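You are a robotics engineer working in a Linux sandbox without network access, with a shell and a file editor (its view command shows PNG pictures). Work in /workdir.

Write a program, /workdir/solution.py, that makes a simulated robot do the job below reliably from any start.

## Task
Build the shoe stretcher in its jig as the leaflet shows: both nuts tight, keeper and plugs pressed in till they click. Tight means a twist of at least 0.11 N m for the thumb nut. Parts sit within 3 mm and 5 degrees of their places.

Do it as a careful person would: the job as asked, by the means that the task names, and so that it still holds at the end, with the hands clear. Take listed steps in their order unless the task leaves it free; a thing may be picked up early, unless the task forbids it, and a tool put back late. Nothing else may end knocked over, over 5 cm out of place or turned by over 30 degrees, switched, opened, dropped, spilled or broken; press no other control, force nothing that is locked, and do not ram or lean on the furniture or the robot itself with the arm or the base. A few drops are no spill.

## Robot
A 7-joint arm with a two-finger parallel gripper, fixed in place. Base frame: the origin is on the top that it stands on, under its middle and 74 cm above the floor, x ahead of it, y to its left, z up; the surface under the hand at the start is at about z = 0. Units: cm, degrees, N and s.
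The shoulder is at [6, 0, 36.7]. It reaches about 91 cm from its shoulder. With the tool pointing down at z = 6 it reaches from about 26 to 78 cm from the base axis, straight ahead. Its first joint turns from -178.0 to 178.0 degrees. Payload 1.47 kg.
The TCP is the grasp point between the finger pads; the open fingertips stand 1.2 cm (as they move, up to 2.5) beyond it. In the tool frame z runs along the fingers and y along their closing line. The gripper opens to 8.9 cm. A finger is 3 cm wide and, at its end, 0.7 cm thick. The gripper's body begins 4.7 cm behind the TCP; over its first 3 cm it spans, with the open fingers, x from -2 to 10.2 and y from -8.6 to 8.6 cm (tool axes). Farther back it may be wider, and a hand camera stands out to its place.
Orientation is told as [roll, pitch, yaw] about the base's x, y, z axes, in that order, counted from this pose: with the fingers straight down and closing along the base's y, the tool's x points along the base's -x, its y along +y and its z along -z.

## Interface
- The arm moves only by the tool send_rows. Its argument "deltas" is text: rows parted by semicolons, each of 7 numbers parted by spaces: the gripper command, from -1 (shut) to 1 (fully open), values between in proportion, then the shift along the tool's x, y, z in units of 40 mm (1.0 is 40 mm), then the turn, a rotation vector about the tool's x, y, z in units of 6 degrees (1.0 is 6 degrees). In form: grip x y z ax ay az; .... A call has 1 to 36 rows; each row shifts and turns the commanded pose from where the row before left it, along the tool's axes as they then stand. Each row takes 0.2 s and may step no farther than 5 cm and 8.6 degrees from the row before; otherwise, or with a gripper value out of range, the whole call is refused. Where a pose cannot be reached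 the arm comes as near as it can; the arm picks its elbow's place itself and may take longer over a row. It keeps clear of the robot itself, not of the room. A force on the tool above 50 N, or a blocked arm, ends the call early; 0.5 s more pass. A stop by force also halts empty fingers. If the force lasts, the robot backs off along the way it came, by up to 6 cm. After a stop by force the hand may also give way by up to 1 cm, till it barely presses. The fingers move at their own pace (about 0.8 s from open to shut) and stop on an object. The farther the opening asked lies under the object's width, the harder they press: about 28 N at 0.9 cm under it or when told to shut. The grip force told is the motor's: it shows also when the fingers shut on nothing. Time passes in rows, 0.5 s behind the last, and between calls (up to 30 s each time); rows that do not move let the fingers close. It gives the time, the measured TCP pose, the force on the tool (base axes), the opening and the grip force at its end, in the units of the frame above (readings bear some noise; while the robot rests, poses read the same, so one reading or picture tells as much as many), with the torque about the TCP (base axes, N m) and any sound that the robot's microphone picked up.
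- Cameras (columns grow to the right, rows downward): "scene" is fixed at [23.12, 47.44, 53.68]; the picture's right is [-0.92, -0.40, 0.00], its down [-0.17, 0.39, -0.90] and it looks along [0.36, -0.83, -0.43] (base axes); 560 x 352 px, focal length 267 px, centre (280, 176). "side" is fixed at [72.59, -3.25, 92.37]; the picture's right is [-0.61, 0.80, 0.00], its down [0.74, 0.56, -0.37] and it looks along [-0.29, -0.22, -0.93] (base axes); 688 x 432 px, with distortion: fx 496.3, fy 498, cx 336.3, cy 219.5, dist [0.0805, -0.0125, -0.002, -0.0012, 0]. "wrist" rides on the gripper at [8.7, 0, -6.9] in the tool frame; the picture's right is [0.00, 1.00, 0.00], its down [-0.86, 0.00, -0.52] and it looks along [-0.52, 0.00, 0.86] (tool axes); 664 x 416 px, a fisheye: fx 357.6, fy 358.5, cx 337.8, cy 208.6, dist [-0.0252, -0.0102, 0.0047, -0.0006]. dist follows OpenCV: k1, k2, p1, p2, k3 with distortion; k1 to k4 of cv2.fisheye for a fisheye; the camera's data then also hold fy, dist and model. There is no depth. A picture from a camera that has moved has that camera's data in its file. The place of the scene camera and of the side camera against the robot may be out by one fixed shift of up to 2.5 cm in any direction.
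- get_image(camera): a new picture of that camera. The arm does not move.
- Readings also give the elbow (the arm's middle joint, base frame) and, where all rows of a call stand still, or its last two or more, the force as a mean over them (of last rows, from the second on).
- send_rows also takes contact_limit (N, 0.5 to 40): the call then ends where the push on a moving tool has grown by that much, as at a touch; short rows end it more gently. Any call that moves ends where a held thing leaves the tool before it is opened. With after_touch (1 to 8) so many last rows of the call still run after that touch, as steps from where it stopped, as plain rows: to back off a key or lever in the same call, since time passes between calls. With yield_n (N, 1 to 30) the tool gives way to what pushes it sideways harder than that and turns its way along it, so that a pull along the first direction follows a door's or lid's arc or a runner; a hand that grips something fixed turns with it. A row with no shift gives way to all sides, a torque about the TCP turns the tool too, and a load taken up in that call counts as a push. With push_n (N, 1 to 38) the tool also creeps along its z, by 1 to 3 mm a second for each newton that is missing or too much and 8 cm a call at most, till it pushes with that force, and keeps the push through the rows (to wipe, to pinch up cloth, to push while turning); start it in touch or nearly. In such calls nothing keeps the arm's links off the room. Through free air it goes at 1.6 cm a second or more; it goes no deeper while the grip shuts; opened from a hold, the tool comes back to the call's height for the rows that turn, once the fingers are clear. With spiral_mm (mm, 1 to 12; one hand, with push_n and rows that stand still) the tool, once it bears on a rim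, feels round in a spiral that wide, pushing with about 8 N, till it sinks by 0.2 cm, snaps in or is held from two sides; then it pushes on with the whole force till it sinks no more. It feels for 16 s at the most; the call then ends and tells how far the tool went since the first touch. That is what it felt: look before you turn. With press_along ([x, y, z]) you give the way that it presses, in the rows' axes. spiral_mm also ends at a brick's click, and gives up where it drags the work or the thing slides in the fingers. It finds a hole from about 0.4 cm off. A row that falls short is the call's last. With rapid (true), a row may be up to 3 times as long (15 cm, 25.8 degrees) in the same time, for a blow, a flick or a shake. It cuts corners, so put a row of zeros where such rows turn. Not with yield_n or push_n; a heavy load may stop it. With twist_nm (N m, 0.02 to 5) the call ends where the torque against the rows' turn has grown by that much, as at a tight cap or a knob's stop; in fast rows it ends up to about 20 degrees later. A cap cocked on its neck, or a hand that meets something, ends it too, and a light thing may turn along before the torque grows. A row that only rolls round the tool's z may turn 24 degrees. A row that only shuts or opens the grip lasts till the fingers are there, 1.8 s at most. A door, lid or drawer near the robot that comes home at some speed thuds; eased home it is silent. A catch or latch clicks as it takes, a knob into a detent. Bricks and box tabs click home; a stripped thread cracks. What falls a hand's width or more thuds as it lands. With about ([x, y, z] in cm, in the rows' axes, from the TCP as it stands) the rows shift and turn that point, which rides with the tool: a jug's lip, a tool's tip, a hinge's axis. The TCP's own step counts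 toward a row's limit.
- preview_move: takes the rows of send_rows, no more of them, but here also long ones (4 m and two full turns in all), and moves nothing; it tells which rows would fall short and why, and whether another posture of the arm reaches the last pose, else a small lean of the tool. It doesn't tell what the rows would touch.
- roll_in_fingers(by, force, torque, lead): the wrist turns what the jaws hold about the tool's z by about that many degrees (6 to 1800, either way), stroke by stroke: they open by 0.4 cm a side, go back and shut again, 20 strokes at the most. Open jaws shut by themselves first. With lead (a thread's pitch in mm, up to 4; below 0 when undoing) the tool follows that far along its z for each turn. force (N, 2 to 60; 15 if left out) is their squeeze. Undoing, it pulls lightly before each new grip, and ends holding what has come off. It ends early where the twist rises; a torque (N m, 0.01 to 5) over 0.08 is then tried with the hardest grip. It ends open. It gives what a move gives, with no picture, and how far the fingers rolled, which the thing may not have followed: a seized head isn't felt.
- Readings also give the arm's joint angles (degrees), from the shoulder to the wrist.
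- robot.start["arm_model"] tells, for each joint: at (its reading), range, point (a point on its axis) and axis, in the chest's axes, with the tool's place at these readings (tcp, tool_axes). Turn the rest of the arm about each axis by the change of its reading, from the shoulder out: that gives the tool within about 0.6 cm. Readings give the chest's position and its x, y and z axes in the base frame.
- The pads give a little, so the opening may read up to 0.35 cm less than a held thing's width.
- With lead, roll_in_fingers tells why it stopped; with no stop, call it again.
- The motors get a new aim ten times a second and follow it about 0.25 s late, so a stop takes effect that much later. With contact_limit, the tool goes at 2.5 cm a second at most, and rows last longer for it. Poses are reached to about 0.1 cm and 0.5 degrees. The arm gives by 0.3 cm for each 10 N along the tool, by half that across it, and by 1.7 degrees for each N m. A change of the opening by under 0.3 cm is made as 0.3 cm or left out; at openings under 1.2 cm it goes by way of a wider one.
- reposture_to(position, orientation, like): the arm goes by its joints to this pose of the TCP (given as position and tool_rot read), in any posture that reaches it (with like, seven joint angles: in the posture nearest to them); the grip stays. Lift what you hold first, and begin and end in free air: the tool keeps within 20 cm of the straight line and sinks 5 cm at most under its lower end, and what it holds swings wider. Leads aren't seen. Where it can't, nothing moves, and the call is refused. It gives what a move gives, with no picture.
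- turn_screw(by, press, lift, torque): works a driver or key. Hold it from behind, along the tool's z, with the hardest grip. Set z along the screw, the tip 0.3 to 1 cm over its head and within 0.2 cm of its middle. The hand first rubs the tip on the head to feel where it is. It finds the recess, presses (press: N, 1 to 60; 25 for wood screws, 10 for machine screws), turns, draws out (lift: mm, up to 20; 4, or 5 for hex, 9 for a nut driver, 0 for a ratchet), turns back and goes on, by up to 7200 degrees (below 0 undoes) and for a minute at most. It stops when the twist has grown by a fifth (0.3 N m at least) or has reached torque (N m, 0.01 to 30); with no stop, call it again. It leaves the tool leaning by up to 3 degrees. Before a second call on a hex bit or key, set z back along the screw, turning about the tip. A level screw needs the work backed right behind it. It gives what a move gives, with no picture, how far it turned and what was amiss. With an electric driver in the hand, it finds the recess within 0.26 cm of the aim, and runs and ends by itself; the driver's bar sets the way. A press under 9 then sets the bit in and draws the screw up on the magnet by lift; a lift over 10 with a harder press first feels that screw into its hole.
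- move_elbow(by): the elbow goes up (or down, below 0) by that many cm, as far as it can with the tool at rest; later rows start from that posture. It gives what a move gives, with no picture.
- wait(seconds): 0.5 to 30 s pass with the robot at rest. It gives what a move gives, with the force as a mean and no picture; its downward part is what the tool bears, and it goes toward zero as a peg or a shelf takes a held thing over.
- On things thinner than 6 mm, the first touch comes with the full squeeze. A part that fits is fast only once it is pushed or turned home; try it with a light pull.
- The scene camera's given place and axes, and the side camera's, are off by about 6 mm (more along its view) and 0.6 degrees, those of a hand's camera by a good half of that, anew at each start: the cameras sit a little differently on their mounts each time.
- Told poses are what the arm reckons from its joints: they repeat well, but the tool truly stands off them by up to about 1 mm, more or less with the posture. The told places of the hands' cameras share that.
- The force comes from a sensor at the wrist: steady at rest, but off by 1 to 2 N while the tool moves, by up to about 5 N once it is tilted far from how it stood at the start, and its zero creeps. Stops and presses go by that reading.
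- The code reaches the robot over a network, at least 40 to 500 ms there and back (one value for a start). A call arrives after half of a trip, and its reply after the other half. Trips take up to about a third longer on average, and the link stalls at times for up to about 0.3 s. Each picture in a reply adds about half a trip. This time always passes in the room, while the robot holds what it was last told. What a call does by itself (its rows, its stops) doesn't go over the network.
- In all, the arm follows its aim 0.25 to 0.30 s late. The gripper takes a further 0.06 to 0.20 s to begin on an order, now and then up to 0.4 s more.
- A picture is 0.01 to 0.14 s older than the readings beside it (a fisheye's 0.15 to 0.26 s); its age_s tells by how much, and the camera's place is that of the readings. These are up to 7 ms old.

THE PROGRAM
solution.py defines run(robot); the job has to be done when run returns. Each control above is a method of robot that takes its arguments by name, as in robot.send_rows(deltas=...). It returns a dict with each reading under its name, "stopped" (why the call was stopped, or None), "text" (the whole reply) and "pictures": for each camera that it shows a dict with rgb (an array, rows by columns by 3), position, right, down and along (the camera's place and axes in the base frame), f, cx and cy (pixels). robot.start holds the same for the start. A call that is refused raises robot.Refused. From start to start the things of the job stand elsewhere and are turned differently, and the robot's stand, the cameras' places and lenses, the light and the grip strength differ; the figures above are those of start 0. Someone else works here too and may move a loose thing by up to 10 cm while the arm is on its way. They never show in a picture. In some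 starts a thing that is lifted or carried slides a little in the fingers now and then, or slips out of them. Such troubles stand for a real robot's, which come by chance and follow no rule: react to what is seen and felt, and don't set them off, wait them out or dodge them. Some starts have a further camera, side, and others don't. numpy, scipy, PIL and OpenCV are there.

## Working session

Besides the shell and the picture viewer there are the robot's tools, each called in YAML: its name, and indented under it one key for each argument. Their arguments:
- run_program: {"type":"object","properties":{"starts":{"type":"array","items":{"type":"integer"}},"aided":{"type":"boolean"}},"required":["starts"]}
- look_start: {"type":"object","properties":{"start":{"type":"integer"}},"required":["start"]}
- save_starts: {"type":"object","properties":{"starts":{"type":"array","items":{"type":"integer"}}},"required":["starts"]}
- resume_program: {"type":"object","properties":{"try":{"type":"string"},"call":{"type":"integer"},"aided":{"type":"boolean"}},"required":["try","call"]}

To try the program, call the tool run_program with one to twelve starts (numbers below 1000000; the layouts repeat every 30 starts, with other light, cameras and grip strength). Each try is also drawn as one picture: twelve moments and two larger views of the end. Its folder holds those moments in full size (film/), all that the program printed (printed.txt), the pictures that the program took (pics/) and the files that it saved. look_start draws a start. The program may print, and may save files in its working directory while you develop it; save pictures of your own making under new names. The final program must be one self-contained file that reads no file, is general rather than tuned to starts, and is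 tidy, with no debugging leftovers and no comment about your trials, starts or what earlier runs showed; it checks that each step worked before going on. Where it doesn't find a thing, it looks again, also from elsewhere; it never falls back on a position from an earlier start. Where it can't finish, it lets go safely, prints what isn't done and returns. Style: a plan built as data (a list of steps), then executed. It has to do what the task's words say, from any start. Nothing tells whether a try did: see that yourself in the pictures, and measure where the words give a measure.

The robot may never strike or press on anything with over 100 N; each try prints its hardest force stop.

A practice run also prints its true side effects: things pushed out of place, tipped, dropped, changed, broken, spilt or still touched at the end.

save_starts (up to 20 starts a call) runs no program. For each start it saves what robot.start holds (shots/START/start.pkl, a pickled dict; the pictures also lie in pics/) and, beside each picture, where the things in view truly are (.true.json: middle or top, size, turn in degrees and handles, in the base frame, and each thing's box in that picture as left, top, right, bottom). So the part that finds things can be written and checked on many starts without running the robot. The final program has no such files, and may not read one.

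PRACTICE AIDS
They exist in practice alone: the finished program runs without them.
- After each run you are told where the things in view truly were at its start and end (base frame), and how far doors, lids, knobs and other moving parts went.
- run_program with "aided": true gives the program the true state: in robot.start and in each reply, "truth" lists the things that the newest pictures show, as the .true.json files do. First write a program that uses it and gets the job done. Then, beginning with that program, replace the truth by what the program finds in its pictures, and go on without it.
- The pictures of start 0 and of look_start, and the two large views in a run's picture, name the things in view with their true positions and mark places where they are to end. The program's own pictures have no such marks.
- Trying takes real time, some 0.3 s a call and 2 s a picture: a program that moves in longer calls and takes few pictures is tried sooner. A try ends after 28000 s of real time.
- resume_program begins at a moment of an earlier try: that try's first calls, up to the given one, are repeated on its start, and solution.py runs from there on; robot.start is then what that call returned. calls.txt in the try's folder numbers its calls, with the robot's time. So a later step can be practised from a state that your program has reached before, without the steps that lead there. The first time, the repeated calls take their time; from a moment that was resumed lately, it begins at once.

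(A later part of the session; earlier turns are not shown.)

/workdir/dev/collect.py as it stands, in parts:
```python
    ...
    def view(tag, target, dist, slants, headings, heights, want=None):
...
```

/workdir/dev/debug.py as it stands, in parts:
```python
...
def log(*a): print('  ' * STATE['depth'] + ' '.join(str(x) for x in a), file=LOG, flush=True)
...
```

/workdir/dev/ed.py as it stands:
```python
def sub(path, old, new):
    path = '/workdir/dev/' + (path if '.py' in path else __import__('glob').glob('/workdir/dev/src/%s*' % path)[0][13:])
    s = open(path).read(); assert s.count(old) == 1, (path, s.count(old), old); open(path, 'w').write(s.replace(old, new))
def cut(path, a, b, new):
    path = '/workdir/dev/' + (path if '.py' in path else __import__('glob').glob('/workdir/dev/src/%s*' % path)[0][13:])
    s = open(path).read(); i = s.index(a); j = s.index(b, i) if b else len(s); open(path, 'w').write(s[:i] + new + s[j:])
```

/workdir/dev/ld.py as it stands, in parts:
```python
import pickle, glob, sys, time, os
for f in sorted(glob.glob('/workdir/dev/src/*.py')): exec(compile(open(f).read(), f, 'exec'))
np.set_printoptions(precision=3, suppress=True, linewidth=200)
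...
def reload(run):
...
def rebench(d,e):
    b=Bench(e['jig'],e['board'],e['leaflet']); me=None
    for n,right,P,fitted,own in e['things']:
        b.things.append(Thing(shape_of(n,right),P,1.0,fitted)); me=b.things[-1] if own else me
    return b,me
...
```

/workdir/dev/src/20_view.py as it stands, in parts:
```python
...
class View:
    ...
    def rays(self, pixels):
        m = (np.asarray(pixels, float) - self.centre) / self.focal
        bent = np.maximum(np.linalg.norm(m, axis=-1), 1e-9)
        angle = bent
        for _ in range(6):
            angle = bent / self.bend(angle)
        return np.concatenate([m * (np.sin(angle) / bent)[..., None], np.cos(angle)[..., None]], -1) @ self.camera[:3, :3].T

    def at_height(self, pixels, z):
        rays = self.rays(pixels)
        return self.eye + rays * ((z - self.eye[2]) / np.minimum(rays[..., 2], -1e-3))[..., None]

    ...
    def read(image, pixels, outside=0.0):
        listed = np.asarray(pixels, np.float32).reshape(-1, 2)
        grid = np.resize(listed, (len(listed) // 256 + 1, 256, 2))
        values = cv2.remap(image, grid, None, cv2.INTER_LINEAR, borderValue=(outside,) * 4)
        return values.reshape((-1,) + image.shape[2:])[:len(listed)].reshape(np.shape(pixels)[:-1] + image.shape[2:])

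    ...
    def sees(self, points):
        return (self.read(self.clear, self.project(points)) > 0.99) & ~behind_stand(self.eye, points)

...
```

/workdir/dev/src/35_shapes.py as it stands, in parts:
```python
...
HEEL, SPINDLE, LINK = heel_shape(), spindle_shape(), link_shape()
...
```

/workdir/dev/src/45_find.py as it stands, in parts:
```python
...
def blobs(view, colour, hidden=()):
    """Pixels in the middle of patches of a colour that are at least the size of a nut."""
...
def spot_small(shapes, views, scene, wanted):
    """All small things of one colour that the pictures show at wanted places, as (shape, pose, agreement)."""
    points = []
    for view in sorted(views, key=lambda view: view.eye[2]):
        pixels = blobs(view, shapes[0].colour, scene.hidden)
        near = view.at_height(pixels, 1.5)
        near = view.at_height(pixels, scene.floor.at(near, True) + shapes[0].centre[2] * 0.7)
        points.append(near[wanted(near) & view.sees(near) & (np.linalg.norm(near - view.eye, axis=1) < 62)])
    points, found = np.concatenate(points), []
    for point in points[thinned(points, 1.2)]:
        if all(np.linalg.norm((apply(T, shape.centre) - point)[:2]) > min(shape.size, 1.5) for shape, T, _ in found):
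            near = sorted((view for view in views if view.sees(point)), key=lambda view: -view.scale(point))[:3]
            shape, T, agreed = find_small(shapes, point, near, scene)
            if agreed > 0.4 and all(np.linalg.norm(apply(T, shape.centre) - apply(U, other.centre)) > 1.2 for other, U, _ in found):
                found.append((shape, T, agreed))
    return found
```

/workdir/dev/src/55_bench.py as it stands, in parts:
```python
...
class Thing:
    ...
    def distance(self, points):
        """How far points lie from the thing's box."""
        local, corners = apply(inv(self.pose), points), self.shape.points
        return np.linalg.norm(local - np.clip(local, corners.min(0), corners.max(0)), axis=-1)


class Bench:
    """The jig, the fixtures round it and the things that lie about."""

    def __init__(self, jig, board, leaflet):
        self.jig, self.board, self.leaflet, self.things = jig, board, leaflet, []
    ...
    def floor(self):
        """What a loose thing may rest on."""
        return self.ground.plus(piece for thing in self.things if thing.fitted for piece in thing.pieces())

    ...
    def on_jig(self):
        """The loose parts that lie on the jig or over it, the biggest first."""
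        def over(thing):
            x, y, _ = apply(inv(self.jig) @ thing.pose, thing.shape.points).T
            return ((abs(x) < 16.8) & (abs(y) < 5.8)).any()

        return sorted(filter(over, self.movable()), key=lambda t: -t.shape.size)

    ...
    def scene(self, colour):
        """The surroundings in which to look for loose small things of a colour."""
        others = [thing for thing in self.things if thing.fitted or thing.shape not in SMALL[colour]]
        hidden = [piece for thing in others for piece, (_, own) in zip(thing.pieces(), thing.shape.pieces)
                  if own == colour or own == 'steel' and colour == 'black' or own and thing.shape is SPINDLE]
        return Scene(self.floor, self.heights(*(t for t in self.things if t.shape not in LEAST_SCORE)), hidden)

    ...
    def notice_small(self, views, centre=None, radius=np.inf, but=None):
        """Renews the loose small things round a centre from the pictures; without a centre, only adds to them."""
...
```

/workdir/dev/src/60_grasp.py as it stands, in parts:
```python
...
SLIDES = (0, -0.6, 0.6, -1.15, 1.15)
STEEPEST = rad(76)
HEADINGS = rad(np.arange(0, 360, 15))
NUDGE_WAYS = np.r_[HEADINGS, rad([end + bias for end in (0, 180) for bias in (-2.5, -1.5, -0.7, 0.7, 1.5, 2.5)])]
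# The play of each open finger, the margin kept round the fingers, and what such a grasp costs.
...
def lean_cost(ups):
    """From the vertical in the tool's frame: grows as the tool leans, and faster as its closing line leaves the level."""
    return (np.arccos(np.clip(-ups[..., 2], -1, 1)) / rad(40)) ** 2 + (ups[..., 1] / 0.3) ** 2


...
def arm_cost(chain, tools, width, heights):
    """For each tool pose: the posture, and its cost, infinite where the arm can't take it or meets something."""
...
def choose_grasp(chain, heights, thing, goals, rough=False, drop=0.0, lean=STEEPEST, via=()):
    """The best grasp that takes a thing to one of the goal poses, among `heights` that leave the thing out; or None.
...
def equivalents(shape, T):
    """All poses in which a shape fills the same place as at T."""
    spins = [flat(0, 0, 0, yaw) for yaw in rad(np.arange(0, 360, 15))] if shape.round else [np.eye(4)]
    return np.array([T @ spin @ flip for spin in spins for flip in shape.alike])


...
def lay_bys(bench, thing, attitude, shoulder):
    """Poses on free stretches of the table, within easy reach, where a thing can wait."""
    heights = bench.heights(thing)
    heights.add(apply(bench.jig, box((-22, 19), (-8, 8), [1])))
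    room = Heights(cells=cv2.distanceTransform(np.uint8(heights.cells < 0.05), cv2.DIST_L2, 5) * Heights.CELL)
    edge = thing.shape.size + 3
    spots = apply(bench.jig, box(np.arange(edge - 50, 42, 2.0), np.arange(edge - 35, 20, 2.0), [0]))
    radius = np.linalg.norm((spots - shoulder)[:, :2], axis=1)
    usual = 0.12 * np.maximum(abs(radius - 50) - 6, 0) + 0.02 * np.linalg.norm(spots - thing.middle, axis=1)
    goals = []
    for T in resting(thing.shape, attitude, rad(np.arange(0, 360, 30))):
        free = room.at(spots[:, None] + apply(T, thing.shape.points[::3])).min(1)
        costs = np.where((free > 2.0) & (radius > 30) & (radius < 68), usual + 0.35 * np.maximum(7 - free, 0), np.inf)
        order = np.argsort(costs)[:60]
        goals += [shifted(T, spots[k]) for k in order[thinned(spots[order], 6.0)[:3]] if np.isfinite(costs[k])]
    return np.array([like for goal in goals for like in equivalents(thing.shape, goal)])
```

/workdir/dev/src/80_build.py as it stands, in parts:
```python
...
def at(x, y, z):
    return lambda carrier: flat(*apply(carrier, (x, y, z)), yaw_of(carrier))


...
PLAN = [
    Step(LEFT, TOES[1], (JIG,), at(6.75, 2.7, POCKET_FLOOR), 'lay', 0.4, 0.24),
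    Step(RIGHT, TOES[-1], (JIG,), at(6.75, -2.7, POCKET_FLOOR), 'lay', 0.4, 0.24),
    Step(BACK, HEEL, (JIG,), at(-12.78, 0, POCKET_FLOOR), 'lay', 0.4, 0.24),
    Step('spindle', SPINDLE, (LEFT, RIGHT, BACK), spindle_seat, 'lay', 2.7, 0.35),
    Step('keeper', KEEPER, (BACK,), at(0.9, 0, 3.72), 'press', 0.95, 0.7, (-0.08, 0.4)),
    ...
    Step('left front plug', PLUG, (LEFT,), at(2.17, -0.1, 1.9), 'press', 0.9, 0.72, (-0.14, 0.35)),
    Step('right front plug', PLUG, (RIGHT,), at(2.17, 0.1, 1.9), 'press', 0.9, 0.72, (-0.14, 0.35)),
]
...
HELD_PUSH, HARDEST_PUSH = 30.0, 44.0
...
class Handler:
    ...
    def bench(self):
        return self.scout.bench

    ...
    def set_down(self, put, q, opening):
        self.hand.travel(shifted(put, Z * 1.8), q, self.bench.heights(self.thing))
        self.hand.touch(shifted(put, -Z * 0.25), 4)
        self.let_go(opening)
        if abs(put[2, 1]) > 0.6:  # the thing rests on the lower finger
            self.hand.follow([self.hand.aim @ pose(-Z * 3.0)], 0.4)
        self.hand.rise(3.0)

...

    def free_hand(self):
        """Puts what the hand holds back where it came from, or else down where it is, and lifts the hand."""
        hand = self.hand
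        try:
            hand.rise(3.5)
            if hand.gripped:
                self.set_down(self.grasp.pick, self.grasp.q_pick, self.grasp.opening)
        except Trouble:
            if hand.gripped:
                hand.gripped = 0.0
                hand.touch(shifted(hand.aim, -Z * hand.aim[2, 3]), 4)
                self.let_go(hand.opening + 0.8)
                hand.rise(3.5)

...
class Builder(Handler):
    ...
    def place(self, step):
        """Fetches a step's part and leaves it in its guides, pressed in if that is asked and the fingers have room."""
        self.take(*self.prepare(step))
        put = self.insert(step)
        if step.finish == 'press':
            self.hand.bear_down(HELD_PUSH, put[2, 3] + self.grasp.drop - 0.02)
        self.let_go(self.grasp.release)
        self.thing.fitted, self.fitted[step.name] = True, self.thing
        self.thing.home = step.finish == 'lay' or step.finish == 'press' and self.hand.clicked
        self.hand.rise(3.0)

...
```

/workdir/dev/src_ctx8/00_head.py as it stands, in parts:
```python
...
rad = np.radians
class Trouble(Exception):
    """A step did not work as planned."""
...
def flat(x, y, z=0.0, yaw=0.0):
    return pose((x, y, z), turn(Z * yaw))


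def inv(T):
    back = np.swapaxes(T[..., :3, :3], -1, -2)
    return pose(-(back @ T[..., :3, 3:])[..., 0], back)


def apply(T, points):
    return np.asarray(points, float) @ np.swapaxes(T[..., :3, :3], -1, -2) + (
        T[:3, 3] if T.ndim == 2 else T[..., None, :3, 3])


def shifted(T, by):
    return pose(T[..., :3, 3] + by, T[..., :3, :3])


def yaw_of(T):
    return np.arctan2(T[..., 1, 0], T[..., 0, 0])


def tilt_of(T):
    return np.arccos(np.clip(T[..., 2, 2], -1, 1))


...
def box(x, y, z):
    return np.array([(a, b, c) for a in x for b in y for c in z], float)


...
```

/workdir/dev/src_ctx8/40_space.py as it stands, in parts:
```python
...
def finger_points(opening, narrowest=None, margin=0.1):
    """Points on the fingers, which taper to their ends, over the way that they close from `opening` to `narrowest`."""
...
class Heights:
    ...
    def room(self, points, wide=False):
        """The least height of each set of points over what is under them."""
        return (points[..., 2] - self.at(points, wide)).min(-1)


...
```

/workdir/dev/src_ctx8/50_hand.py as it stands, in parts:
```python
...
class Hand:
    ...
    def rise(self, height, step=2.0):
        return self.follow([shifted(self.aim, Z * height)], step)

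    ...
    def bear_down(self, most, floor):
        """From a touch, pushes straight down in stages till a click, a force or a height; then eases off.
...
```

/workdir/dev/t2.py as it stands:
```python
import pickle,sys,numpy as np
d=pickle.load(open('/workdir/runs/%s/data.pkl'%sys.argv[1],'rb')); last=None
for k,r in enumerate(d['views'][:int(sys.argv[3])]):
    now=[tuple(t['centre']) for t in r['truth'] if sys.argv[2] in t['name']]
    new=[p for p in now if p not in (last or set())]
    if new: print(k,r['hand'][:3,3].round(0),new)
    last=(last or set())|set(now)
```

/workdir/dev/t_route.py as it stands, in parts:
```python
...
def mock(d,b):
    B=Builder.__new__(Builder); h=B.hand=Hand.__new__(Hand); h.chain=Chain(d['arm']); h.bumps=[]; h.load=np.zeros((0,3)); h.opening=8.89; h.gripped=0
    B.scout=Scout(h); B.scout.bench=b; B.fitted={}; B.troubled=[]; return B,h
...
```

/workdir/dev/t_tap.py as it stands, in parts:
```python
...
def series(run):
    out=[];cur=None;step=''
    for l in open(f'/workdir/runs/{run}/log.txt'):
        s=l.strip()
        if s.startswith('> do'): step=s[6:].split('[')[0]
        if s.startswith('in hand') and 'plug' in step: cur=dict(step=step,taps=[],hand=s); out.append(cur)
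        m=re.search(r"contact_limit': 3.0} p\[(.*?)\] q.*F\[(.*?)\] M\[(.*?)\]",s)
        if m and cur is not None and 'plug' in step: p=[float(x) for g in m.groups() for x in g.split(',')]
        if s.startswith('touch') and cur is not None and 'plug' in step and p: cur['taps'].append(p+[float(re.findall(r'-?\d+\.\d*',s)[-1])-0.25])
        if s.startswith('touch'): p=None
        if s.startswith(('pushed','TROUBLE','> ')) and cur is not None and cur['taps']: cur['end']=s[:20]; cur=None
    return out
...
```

View /workdir/dev/o.png

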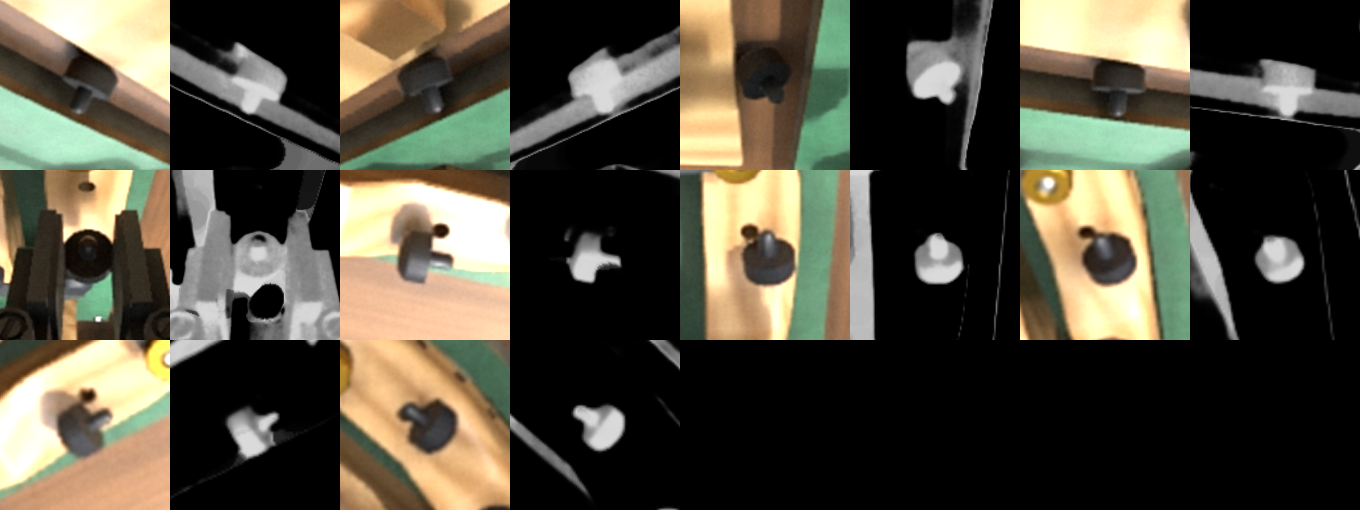

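```bash
cd /workdir/dev; python - <<'EOF'
import glob,re
for f in sorted(glob.glob('/workdir/runs/02[2-69]*/log.txt')):
    L=[l.strip() for l in open(f)]; step=''; inpress=False; out=[]
    for i,s in enumerate(L):
        if s.startswith('> do'): step=s.split()[2:4][-1] if 'keeper' not in s else 'keeper'; inpress=False
        if s.startswith('> press'): inpress=True
        if s.startswith('leaned'): lean=float(s.split('[')[1].strip(']').split()[-1])
        if s.startswith('touch'): lean=float(s.split('[')[1].strip(']').split()[-1])-.25
        if s.startswith('pushed') and not inpress and 'False' in s and float(s.split()[-1])>0.1:
            nxt=[m for m in L[i:] if m.startswith('< press')][:1]
            print(f.split('/')[-2],step,'lean %.2f'%lean,s[7:11],s.split()[-1],nxt)
EOF
sed -n '/^class Heights/,/^def in_sight/p' src/40_space.py; sed -n '/^def crosses/,/^def contours/p' src/45_find.py; grep -n "things_at\|\.distance(" src/*.py | cut -c1-170
```

```text
022_start11 front lean 0.59 30 N 0.46 ['< press True']
023_start3 front lean 0.60 30 N 0.15 ['< press False']
023_start6 instep lean 0.62 32 N 0.45 ['< press False']
023_start6 instep lean 0.59 30 N 0.18 ['< press True']
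023_start6 front lean 0.50 29 N 0.12 ['< press True']
024_start15 front lean 0.60 28 N 0.18 ['< press True']
024_start20 instep lean 0.58 30 N 0.12 ['< press True']
024_start24 front lean 0.60 29 N 0.12 ['< press True']
024_start3 front lean 0.60 30 N 0.14 ['< press True']
025_start27 instep lean 0.58 31 N 0.11 ['< press True']
025_start28 front lean 0.51 29 N 0.17 ['< press False']
029_start26 front lean 0.58 32 N 0.18 ['< press True']
029_start45 front lean 0.88 29 N 0.56 ['< press False']
029_start50 instep lean 0.62 29 N 0.13 ['< press True']
class Heights:
    """The height of whatever stands at each spot of the bench."""

    CORNER, CELL, SHAPE = np.array([-40.0, -90.0]), 0.125, (1440, 1200)

    def __init__(self, floor=0.0, cells=None):
        self.cells = np.full(self.SHAPE, floor, np.float32) if cells is None else cells
        self.coarse = None

    def plus(self, pieces):
        heights = Heights(cells=self.cells.copy())
        for piece in pieces:
            heights.add(piece)
        return heights

    def add(self, points, top=None, sunk=False):
        """Enters a convex piece, as high as its highest point; sunk: a hollow with its floor at `top`."""
        hull = cv2.convexHull(np.float32((points[:, :2] - self.CORNER) / self.CELL))[:, 0]
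        low = np.clip(np.floor(hull.min(0)).astype(int), 0, self.SHAPE[::-1])
        high = np.clip(np.ceil(hull.max(0)).astype(int) + 1, 0, self.SHAPE[::-1])
        patch = self.cells[low[1]:high[1], low[0]:high[0]]
        if patch.size:
            mask = np.zeros(patch.shape, np.uint8)
            cv2.fillConvexPoly(mask, np.int32((hull - low) * 16), 1, shift=4)
            top = points[:, 2].max() if top is None else top
            patch[mask > 0] = top if sunk else np.maximum(patch[mask > 0], top)
        self.coarse = None

    def at(self, points, wide=False):
        """Heights under points; wide: the greatest within about 1 cm."""
        cells, size = self.cells, self.CELL
        if wide:
            if self.coarse is None:
                self.coarse = cv2.dilate(np.ascontiguousarray(cv2.dilate(cells, np.ones((5, 5)))[::4, ::4]), np.ones((3, 3)))
            cells, size = self.coarse, 4 * size
        index = np.rint((points[..., :2] - self.CORNER) / size).astype(int)
        return cells[np.clip(index[..., 1], 0, cells.shape[0] - 1), np.clip(index[..., 0], 0, cells.shape[1] - 1)]

    def room(self, points, wide=False):
        """The least height of each set of points over what is under them."""
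        return (points[..., 2] - self.at(points, wide)).min(-1)


def in_sight(heights, points, eyes, start):
def crosses(faces, points, eye):
    """For each point, whether a convex piece with these faces stands between it and the eye."""
    out, slope = points @ faces[:, :3].T + faces[:, 3] + 0.025, unit(eye - points) @ faces[:, :3].T
    meet = -out / np.where(abs(slope) < 1e-6, 1e-6, slope)
    return np.where(slope < 0, meet, 0).max(1).clip(0) < np.where(slope > 0, meet, 99).min(1)


SLACK = box(*[np.linspace(-0.135, 0.135, 7)] * 2, [0])[:, :2]  # by how much, in cm, the pictures may disagree


def contours(shape, T, views, heights):
src/55_bench.py:88:    def things_at(self, point):
src/55_bench.py:89:        return [thing for thing in self.things if thing.shape not in (SPINDLE, LINK) and thing.distance(point) < 0.25]
src/55_bench.py:118:                if score > LEAST_SCORE[shape] and not self.loose(shape) and not self.things_at(apply(T, shape.centre)):
src/55_bench.py:146:                if not self.things_at(middle) and all(np.linalg.norm(t.middle - middle) > 1.3 for t in self.things):
src/70_eye.py:82:            return thing.distance(points) < 2.5
src/70_eye.py:102:            twins = [other for other in bench.things_at(apply(T, shape.centre)) if other is not thing] if shape else []
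src/70_eye.py:122:            doubts = {thing: sum(thing.distance(point) < 0.3 for point in self.dismissed) for thing in bench.loose(shape)}
src/80_build.py:173:        apart = {other: other.distance(np.concatenate(thing.pieces())).min() for other in self.bench.movable(thing, *waiting)}
src/80_build.py:255:                and (step.shape.size > 3.5 or seat.distance(thing.middle) < thing.shape.size)]
src/80_build.py:275:                other = min(others, key=lambda other: other.distance(points.reshape(-1, 3)).min())
```

```bash
cd /workdir/dev; cp -r src src_ctx9a; python - <<'EOF'
from ed import *
sub('55', """        return np.linalg.norm(local - np.clip(local, corners.min(0), corners.max(0)), axis=-1)
""", """        return np.linalg.norm(local - np.clip(local, corners.min(0), corners.max(0)), axis=-1)

    def covers(self, point):
        \"\"\"Whether a point lies in the thing or all but on it.\"\"\"
        local = np.r_[apply(inv(self.pose), point), 1]
        return any((faces @ local).max() < 0.4 for faces in self.shape.faces)
""")
sub('55', "thing.shape not in (SPINDLE, LINK) and thing.distance(point) < 0.25]", "thing.shape not in (SPINDLE, LINK) and thing.covers(point)]")
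sub('45', """        pixels = blobs(view, shapes[0].colour, scene.hidden)
        near = view.at_height(pixels, 1.5)
        near = view.at_height(pixels, scene.floor.at(near, True) + shapes[0].centre[2] * 0.7)
""", """        rays = view.at_height(blobs(view, shapes[0].colour, scene.hidden)[:, None], np.arange(7.5, 0, -0.15))
        over = rays[..., 2] - scene.floor.at(rays)
        low, open_air = over < 0.75 * shapes[0].centre[2] + 0.1, np.minimum.accumulate(over, 1) > -0.3
        near = rays[:, 1:][low[:, 1:] & ~low[:, :-1] & open_air[:, :-1]]
""")
sub('60', """    spots = apply(bench.jig, box(np.arange(edge - 50, 42, 2.0), np.arange(edge - 35, 20, 2.0), [0]))
    radius = np.linalg.norm((spots - shoulder)[:, :2], axis=1)
    usual = 0.12 * np.maximum(abs(radius - 50) - 6, 0) + 0.02 * np.linalg.norm(spots - thing.middle, axis=1)
""", """    spots = box(np.arange(TABLE_CORNER[0] + edge, 42, 2.0), np.arange(TABLE_CORNER[1] + edge, 20, 2.0), [0])
    spots, to_edge = apply(bench.jig, spots), (spots[:, :2] - TABLE_CORNER).min(1)
    radius = np.linalg.norm((spots - shoulder)[:, :2], axis=1)
    usual = (0.12 * np.maximum(abs(radius - 50) - 6, 0) + 0.2 * np.maximum(22 - to_edge, 0)
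             + 0.02 * np.linalg.norm(spots - thing.middle, axis=1))
""")
sub('60', "STEEPEST = rad(76)\n", "STEEPEST = rad(76)\nTABLE_CORNER = (-50, -35)  # in the jig's frame\n")
sub('80', """        if step.finish == 'press':
            self.hand.bear_down(HELD_PUSH, put[2, 3] + self.grasp.drop - 0.02)
""", """        if step.finish == 'press':
            reached = self.hand.bear_down(HELD_PUSH, put[2, 3] + self.grasp.drop - 0.02)[1]
            if not self.hand.clicked and reached[2] - put[2, 3] > step.caught:
                raise Trouble('the %s does not enter its holes' % step.name)
""")
sub('80', """        \"\"\"Puts what the hand holds back where it came from, or else down where it is, and lifts the hand.\"\"\"
        hand = self.hand
        try:
            hand.rise(3.5)
            if hand.gripped:
                self.set_down(self.grasp.pick, self.grasp.q_pick, self.grasp.opening)
""", """        \"\"\"Sets what the hand holds down on the free table, or else where it is, and lifts the hand.\"\"\"
        hand = self.hand
        try:
            hand.rise(3.5)
            if hand.gripped:
                self.set_down(*self.way_out(), self.grasp.opening)
""")
sub('80', """    def free_hand(self):
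""", """    def way_out(self):
        \"\"\"The pose and posture in which to be rid of the held thing: at a lay-by if the fingers have room, else where it lay.\"\"\"
        grasp, chain, heights = self.grasp, self.hand.chain, self.bench.heights(self.thing)
        puts = lay_bys(self.bench, self.thing, (grasp.put @ self.held)[:3, :3], chain.shoulder).reshape(-1, 4, 4) @ inv(self.held)
        puts = puts[heights.room(apply(puts, finger_points(grasp.opening))) > 0.05]
        q, costs = arm_cost(chain, puts, grasp.grip.width, heights) if len(puts) else (None, [np.inf])
        best = np.argmin(costs)
        return (puts[best], q[best]) if np.isfinite(costs[best]) else (grasp.pick, grasp.q_pick)

    def free_hand(self):
""")
EOF
cat t_insp.py | head -40; sed -n '/^def mock/,/^def explain/p' t_route.py
```

```text
# t_insp.py RUNGLOB... : replays the close looks at small things against the truth
exec(open('/workdir/dev/ld.py').read())
from multiprocessing import Pool
NAMES={'plug':'bunion plug','thumb nut':'thumb nut','keeper':'brass keeper','toe link':'toe link'}
def one(run):
    vs,d=reload(run); out=[]; seen=set()
    for e in d['events']:
        if e['name']!='inspect': continue
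        b,me=rebench(d,e); k=e['view']
        if me is None or me.shape.name not in NAMES or k+2>len(vs): continue
        views=vs[k:k+2]; T=[t for v in views for t in v.raw['truth'] or [] if t['name'] in NAMES.values() and np.linalg.norm((me.middle-t['centre'])[:2])<1.8 and SHAPES[[n for n in NAMES if NAMES[n]==t['name']][0]].colour==me.shape.colour]
        if T and any(x.fitted and np.linalg.norm(x.middle-T[0]['centre'])<.8 for x in b.things): T=[]
        key=(tuple(T[0]['centre']) if T else tuple(me.middle.round(-1)),tuple(views[0].eye.round(-1)))
        if key in seen: continue
        seen.add(key); sh,P,ok=close_look(b,me,views)
        if not T: out.append((run,k,'false' if ok else 'none',0,0,'%s %s'%(sh.name,apply(inv(b.jig)@P,sh.centre).round(1)) if ok else '')); continue
        t=T[0]
        if not ok: out.append((run,k,'missed',0,0,'%s t%d'%(t['name'],t['tilt']))); continue
        c=apply(P,(sh.points.min(0)+sh.points.max(0))/2); tl=np.degrees(tilt_of(P)); dt=abs(tl-t['tilt'])
        if sh is NUT or sh is LINK: dt=min(dt,abs(180-tl-t['tilt']))
        dp=np.linalg.norm(c-t['centre']); bad=NAMES.get(sh.name)!=t['name'] or dt>14 or dp>.35
        out.append((run,k,'bad' if bad else 'ok',dp,dt,'%s t%d true %s t%d d%s'%(sh.name,tl,t['name'],t['tilt'],(c-t['centre']).round(2))))
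    return out
def close_look(b,me,views):
    s=Scout.__new__(Scout); s.bench=b; s.pictures=lambda *a:views; b.notice_small=lambda *a,**k:None; s.dismissed=[]
    ok=s.inspect(me); return me.shape,me.pose,ok
runs=sorted(os.path.basename(os.path.dirname(p)) for g in sys.argv[1:] for p in glob.glob(f'/workdir/runs/{g}*/data.pkl'))
R=[x for o in Pool(2).map(one,runs,1) for x in o]
for r in R:
    if r[2] not in('ok','none'): print(r[0],r[1],r[2],r[5])
from collections import Counter
print(Counter(r[2] for r in R),'mean dp %.3f dt %.1f'%tuple(np.mean([r[3:5] for r in R if r[2]=='ok'],0)))
def mock(d,b):
    B=Builder.__new__(Builder); h=B.hand=Hand.__new__(Hand); h.chain=Chain(d['arm']); h.bumps=[]; h.load=np.zeros((0,3)); h.opening=8.89; h.gripped=0
    B.scout=Scout(h); B.scout.bench=b; B.fitted={}; B.troubled=[]; return B,h
def holding(B,th,g):
    h=B.hand; h.aim=h.pose=shifted(g.pick,2*Z); h.joints=g.q_pick; h.opening=h.gripped=g.grip.width; h.load=apply(inv(g.pick)@th.pose,th.shape.points)
def explain(h,goal,q,H):
```

```bash
cd /workdir/dev; export OMP_NUM_THREADS=1; python - <<'EOF'
from ed import *
sub('55', "(faces @ local).max() < 0.4", "(faces @ local).max() < 0.3")
sub('80', "        best = np.argmin(costs)\n        return (puts[best]", "        best = np.argmin(costs + lean_cost(puts[:, 2])) if len(puts) else 0\n        return (puts[best]")
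sub('80', """        q, costs = arm_cost(chain, puts, grasp.grip.width, heights) if len(puts) else (None, [np.inf])
        best = np.argmin(costs + lean_cost(puts[:, 2])) if len(puts) else 0
        return (puts[best], q[best]) if np.isfinite(costs[best]) else (grasp.pick, grasp.q_pick)
""", """        if len(puts):
            q, costs = arm_cost(chain, puts, grasp.grip.width, heights)
            best = np.argmin(costs + lean_cost(puts[:, 2]))
            if np.isfinite(costs[best]):
                return puts[best], q[best]
        return grasp.pick, grasp.q_pick
""")
EOF
cat > t_spot.py <<'EOF'
# t_spot.py SRC RUNGLOB...: replays recover looks and the survey for small things
import sys
exec(open('/workdir/dev/ld.py').read().replace('/dev/src/','/dev/%s/'%sys.argv[1]))
from multiprocessing import Pool
from collections import Counter
NAMES=('bunion plug','thumb nut','brass keeper','toe link')
def one(run):
    vs,d=reload(run); L=[l.strip() for l in open(f'/workdir/runs/{run}/log.txt')]; ev=[e for e in d['events'] if e['name']=='inspect']; C=Counter(); notes=[]
    sets=[(list(range(ev[0]['view'])),ev[0])]
    for i,l in enumerate(L):
        if l.startswith(('> recover','> check')) and len(sets)<7 and (l.startswith('> rec') or 'right front' in l):
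            ks=[int(m.split()[1]) for m in L[i:i+40] if m.startswith('view')][:2]; e=[e for e in ev if ks and e['view']>ks[-1]][:1] or ev[-1:]
            if len(ks)==2 and l.startswith('> rec'): sets.append((ks,e[0]))
    for ks,e in sets:
        b,_=rebench(d,e); b.things=[t for t in b.things if t.fitted or t.shape.size>3.5]; old=list(b.things); views=[vs[k] for k in ks]
        t0=time.process_time(); b.notice_small(views); C['cpu']+=time.process_time()-t0
        new=[t for t in b.things if t not in old and t.shape.grips]
        T={tuple(t['centre']) for v in views for t in v.raw['truth'] if t['name'] in NAMES and v.sees(np.array(t['centre'])) and np.linalg.norm(v.eye-t['centre'])<55}
        T=[c for c in T if all(np.linalg.norm(o.middle-c)>1 for o in old if o.shape.size<3.5)]
        for c in T:
            ok=any(np.linalg.norm(t.middle-c)<1.8 for t in new); C['found' if ok else 'missed']+=1
            if not ok and c[2]>3: notes.append((run,ks,c))
        for t in new:
            if all(np.linalg.norm(t.middle-c)>1.8 for c in T): C['ghost on jig' if t in b.on_jig() else 'ghost']+=1
    return C,notes
runs=sorted(os.path.basename(os.path.dirname(p)) for g in sys.argv[2:] for p in glob.glob(f'/workdir/runs/{g}*/data.pkl'))
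R=Pool(2).map(one,runs,1); print(sum((c for c,_ in R),Counter()),[n for _,ns in R for n in ns])
EOF
timeout 280 python t_spot.py src_ctx9a 029; timeout 280 python t_spot.py src 029
```

```text
Counter({'found': 128, 'cpu': 55.815655995, 'missed': 20, 'ghost': 11, 'ghost on jig': 2}) [('029_start45', [88, 89], (37.5, 21.3, 4.9)), ('029_start45', [152, 153], (37.5, 21.3, 4.9)), ('029_start45', [211, 212], (37.5, 21.3, 4.9)), ('029_start45', [291, 292], (37.5, 21.3, 4.9)), ('029_start45', [368, 369], (37.5, 21.3, 4.9))]
Counter({'found': 130, 'cpu': 55.76690233599999, 'missed': 18, 'ghost': 15, 'ghost on jig': 2}) [('029_start45', [211, 212], (37.5, 21.3, 4.9)), ('029_start45', [291, 292], (37.5, 21.3, 4.9))]
```

```bash
cd /workdir/dev; export OMP_NUM_THREADS=1; ./sm 029_start21 029_start26 029_start46 029_start47 029_start48 029_start49 029_start52 | grep '==\|!!\|gone\|NUDGE\|SP\[\|>.*>.*>' | cut -c1-230; timeout 500 python t_insp.py '022*' '023*' | tail -8
```

```text
== 029_start21
Ltoe#24: ASIDE(plug t0) T0.02 ASIDE(plug t0) T0.00 l10/10 HAND[0.1, -0.12, 0.27] t4 T0.47 SP[-0.06, 0.08, 0.13] | chk [-0.01, 0.07, -0.08] a0.81
Rtoe#85: !!the toe half is no longer where it was 
heel block#129: ASIDE(block t0) T-0.02 l35/35 T0.32 SP[0.13, -0.06, -0.05] | chk [0.07, -0.04, -0.12] a0.99
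spindle#173: !!a part slipped out of the fingers 
spindle#190: l25/24 !!a part slipped out of the fingers 
== 029_start26
Ltoe#16: ASIDE(spindle t5) T0.00 l5/5 HAND[0.03, 0.08, 0.04] t3 T0.38 SP[0.06, -0.04, -0.06] | chk [0.05, -0.02, -0.13] a0.78
Rtoe#56: l20/20 !!a part slipped out of the fingers 
Rtoe#74: l20/20 HAND[-0.28, -0.29, 1.44] t2 T1.10 SP[0.54, 0.35, 1.89] !!a part slipped out of the fingers 
heel block#124: l25/25 !!a part slipped out of the fingers 
heel block#146: gone(plug) ASIDE(block t90) T0.13 ASIDE(block t179) T0.82 ASIDE(block t90) T0.10 l0/0 T-0.03 | chk [0.01, 0.01, -0.11] a1.00
RfrontP#515: ASIDE(plug t171) !!the fingers do not come down round the plug 
== 029_start46
Ltoe#15: ASIDE(plug t0) T-0.02 ASIDE(half t0) NUDGE ASIDE(half t0) T0.01 ASIDE(half t0) T0.07 l0/0 T-0.04 | chk [-0.03, 0.07, 0.08] a0.87
heel block#121: l20/20 T0.34 SP[-0.01, -0.02, -0.02] | chk [0.05, 0.05, -0.06] a1.00
spindle#146: l0/1 HAND[0.1, -0.22, -0.44] t1 T0.63 SP[0.01, -0.1, -0.12] | chk [0.05, -0.08, -0.04] a0.60
== 029_start47
Ltoe#21: ASIDE(spindle t0) T0.07 gone(half) gone(half) l15/15 T0.08 | chk [-0.08, -0.11, 0.08] a0.77
spindle#131: l19/20 HAND[-0.06, 0.13, -0.1] t8 T0.94 SP[-0.04, -0.04, -0.09] | chk [-0.08, 0.08, -0.13] a0.74
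LinstepP#309: l15/15 T0.91>0.90 T0.93>0.92 T0.89>0.88 T0.90>0.89 T0.93>0.92 T0.92>0.91 T0.90>0.89 T0.88>0.87 T0.83>0.56 @[0.23, -0.22] 29N noclick 0.00 PRESS T0.37 11N* | chk [-0.01, -0.02, 0.08] a0.88
RinstepP#405: l20/20 T0.92>0.91 T0.91>0.91 T0.93>0.92 T0.92>0.66 @[0.05, -0.13] 11N* | chk [0.05, 0.04, 0.02] a0.89
== 029_start48
Ltoe#19: ASIDE(plug t0) T-0.11 ASIDE(half t0) T0.11 l0/0 T0.39 SP[0.06, 0.02, -0.08] | chk [0.23, -0.06, -0.04] a0.84
spindle#127: l1/0 HAND[-0.18, -0.02, -0.28] t3 T0.76 SP[-0.26, -0.13, -0.13] | chk [-0.04, -0.1, -0.12] a0.65
Lnut#231: l0/0 !!a part slipped out of the fingers 
== 029_start49
Rnut#213: gone(nut) l0/0 T0.44 r720 r720 r720 r10! r1! | chk [0.03, -0.03, -0.22] a0.77
LinstepP#279: gone(plug) l0/0 T0.88>0.61 @[-0.01, 0.02] 14N* | chk [-0.06, -0.01, -0.15] a0.96
== 029_start52
Ltoe#23: ASIDE(spindle t34) T0.02 ASIDE(half t0) T0.06 l0/0 T0.30 SP[0.11, 0.11, -0.05] | chk [-0.08, 0.0, 0.12] a0.76
Rtoe#86: l5/5 !!a part slipped out of the fingers 
heel block#128: l15/15 T0.44 SP[-0.05, -0.07, 0.01] | chk [-0.14, -0.13, 0.03] a1.00
keeper#179: ASIDE(keeper t90) !!a part slipped out of the fingers 
022_start2 63 false spacer [37.  12.1  0.7]
022_start8 57 bad plug t142 true bunion plug t96 d[-0.03  0.08  0.19]
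022_start8 70 bad plug t63 true bunion plug t93 d[0.15 0.21 0.  ]
023_start3 77 bad plug t50 true bunion plug t151 d[-0.05 -0.11 -0.33]
023_start3 151 bad plug t50 true bunion plug t151 d[ 0.14 -0.24 -0.4 ]
023_start6 104 bad plug t171 true bunion plug t9 d[-0.07 -0.01  0.2 ]
Counter({'ok': 142, 'none': 22, 'bad': 5, 'false': 1}) mean dp 0.082 dt 0.1
```

```bash
cd /workdir/dev; export OMP_NUM_THREADS=1; python t2.py 029_start46 spacer 200; grep -n 'spacer\|> do\|> take\|view [345][0-9] ' ../runs/029_start46/log.txt | sed -n '/do  keeper/,/do  toe link/p' | cut -c1-170 | head -30; cat > t1.py <<'EOF'
exec(open('t_route.py').read().split('def explain')[0])
vs,d=reload('029_start48')
for e in [e for e in d['events'] if e['name']=='inspect'][::2]:
    b,me=rebench(d,e)
    if me is None or not me.shape.grips: continue
    B,h=mock(d,b); step=[s for s in PLAN if s.shape is me.shape][0]
    goal=flat(*apply(b.jig,(0,0,5)),yaw_of(b.jig))
    g=choose_grasp(h.chain,b.heights(me),me,equivalents(me.shape,shifted(goal,Z*3)),rough=True)
    if not g: print('no grasp'); continue
    B.thing,B.grasp,B.held=me,g,inv(g.pick)@me.pose; t=time.time(); put,q=B.way_out()
    P=inv(b.jig)@put@B.held; print(me.shape.name,put is g.pick,P[:3,3].round(1),'tilt %.0f lean %.0f'%(np.degrees(tilt_of(P)),180-np.degrees(tilt_of(put))),'%.1fs'%(time.time()-t))
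EOF
timeout 300 python t1.py
```

```text
1 [34. 36. 33.] [(36.4, 11.1, 0.7)]
191:> do  keeper [call 172, t 437]
193:    view 42 q [ 18.  30.   3. 124.   2.  52.   4.]
194:    view 43 q [ 33.  17.   0. 150. -75.  26. -30.]
197:    notice_small + <spacer [34.8  12.    0.02] y88.9 t0.0 s0.79>  TRUE brass spacer d[ 0.07 -0.06 -0.  ] dyaw 104.8 tilt 0
202:  > take  <keeper [32.52 13.62  0.  ] y111.7 t0.0 s0.77>  [call 176, t 448]
203:    view 44 q [ 14.  17.   6. 152. -10.  12.   8.]
207:    view 45 q [ 52.  47.  25.  90. -25.  48.  -2.]
217:    view 46 q [ 56.  47.  23.  80. -19.  61.   8.]
218:    view 47 q [62. 39.  8. 92. -2. 50. 85.]
221:> do  toe link [call 207, t 510]
plug True [-0.3 -1.4  1.6] tilt 51 lean 6 0.1s
toe half False [-19.1 -16.6   0. ] tilt 0 lean 10 0.1s
heel block False [31.6 18.5  0. ] tilt 0 lean 5 0.0s
keeper False [-14.5 -17.5   0. ] tilt 0 lean 0 0.1s
no grasp
thumb nut False [-12.1 -15.1   0. ] tilt 0 lean 0 0.2s
no grasp
plug False [ -3.6 -16.6   0. ] tilt 0 lean 0 0.2s
```

```bash
cd /workdir/dev; ./mk
```

```text
(no output)
```

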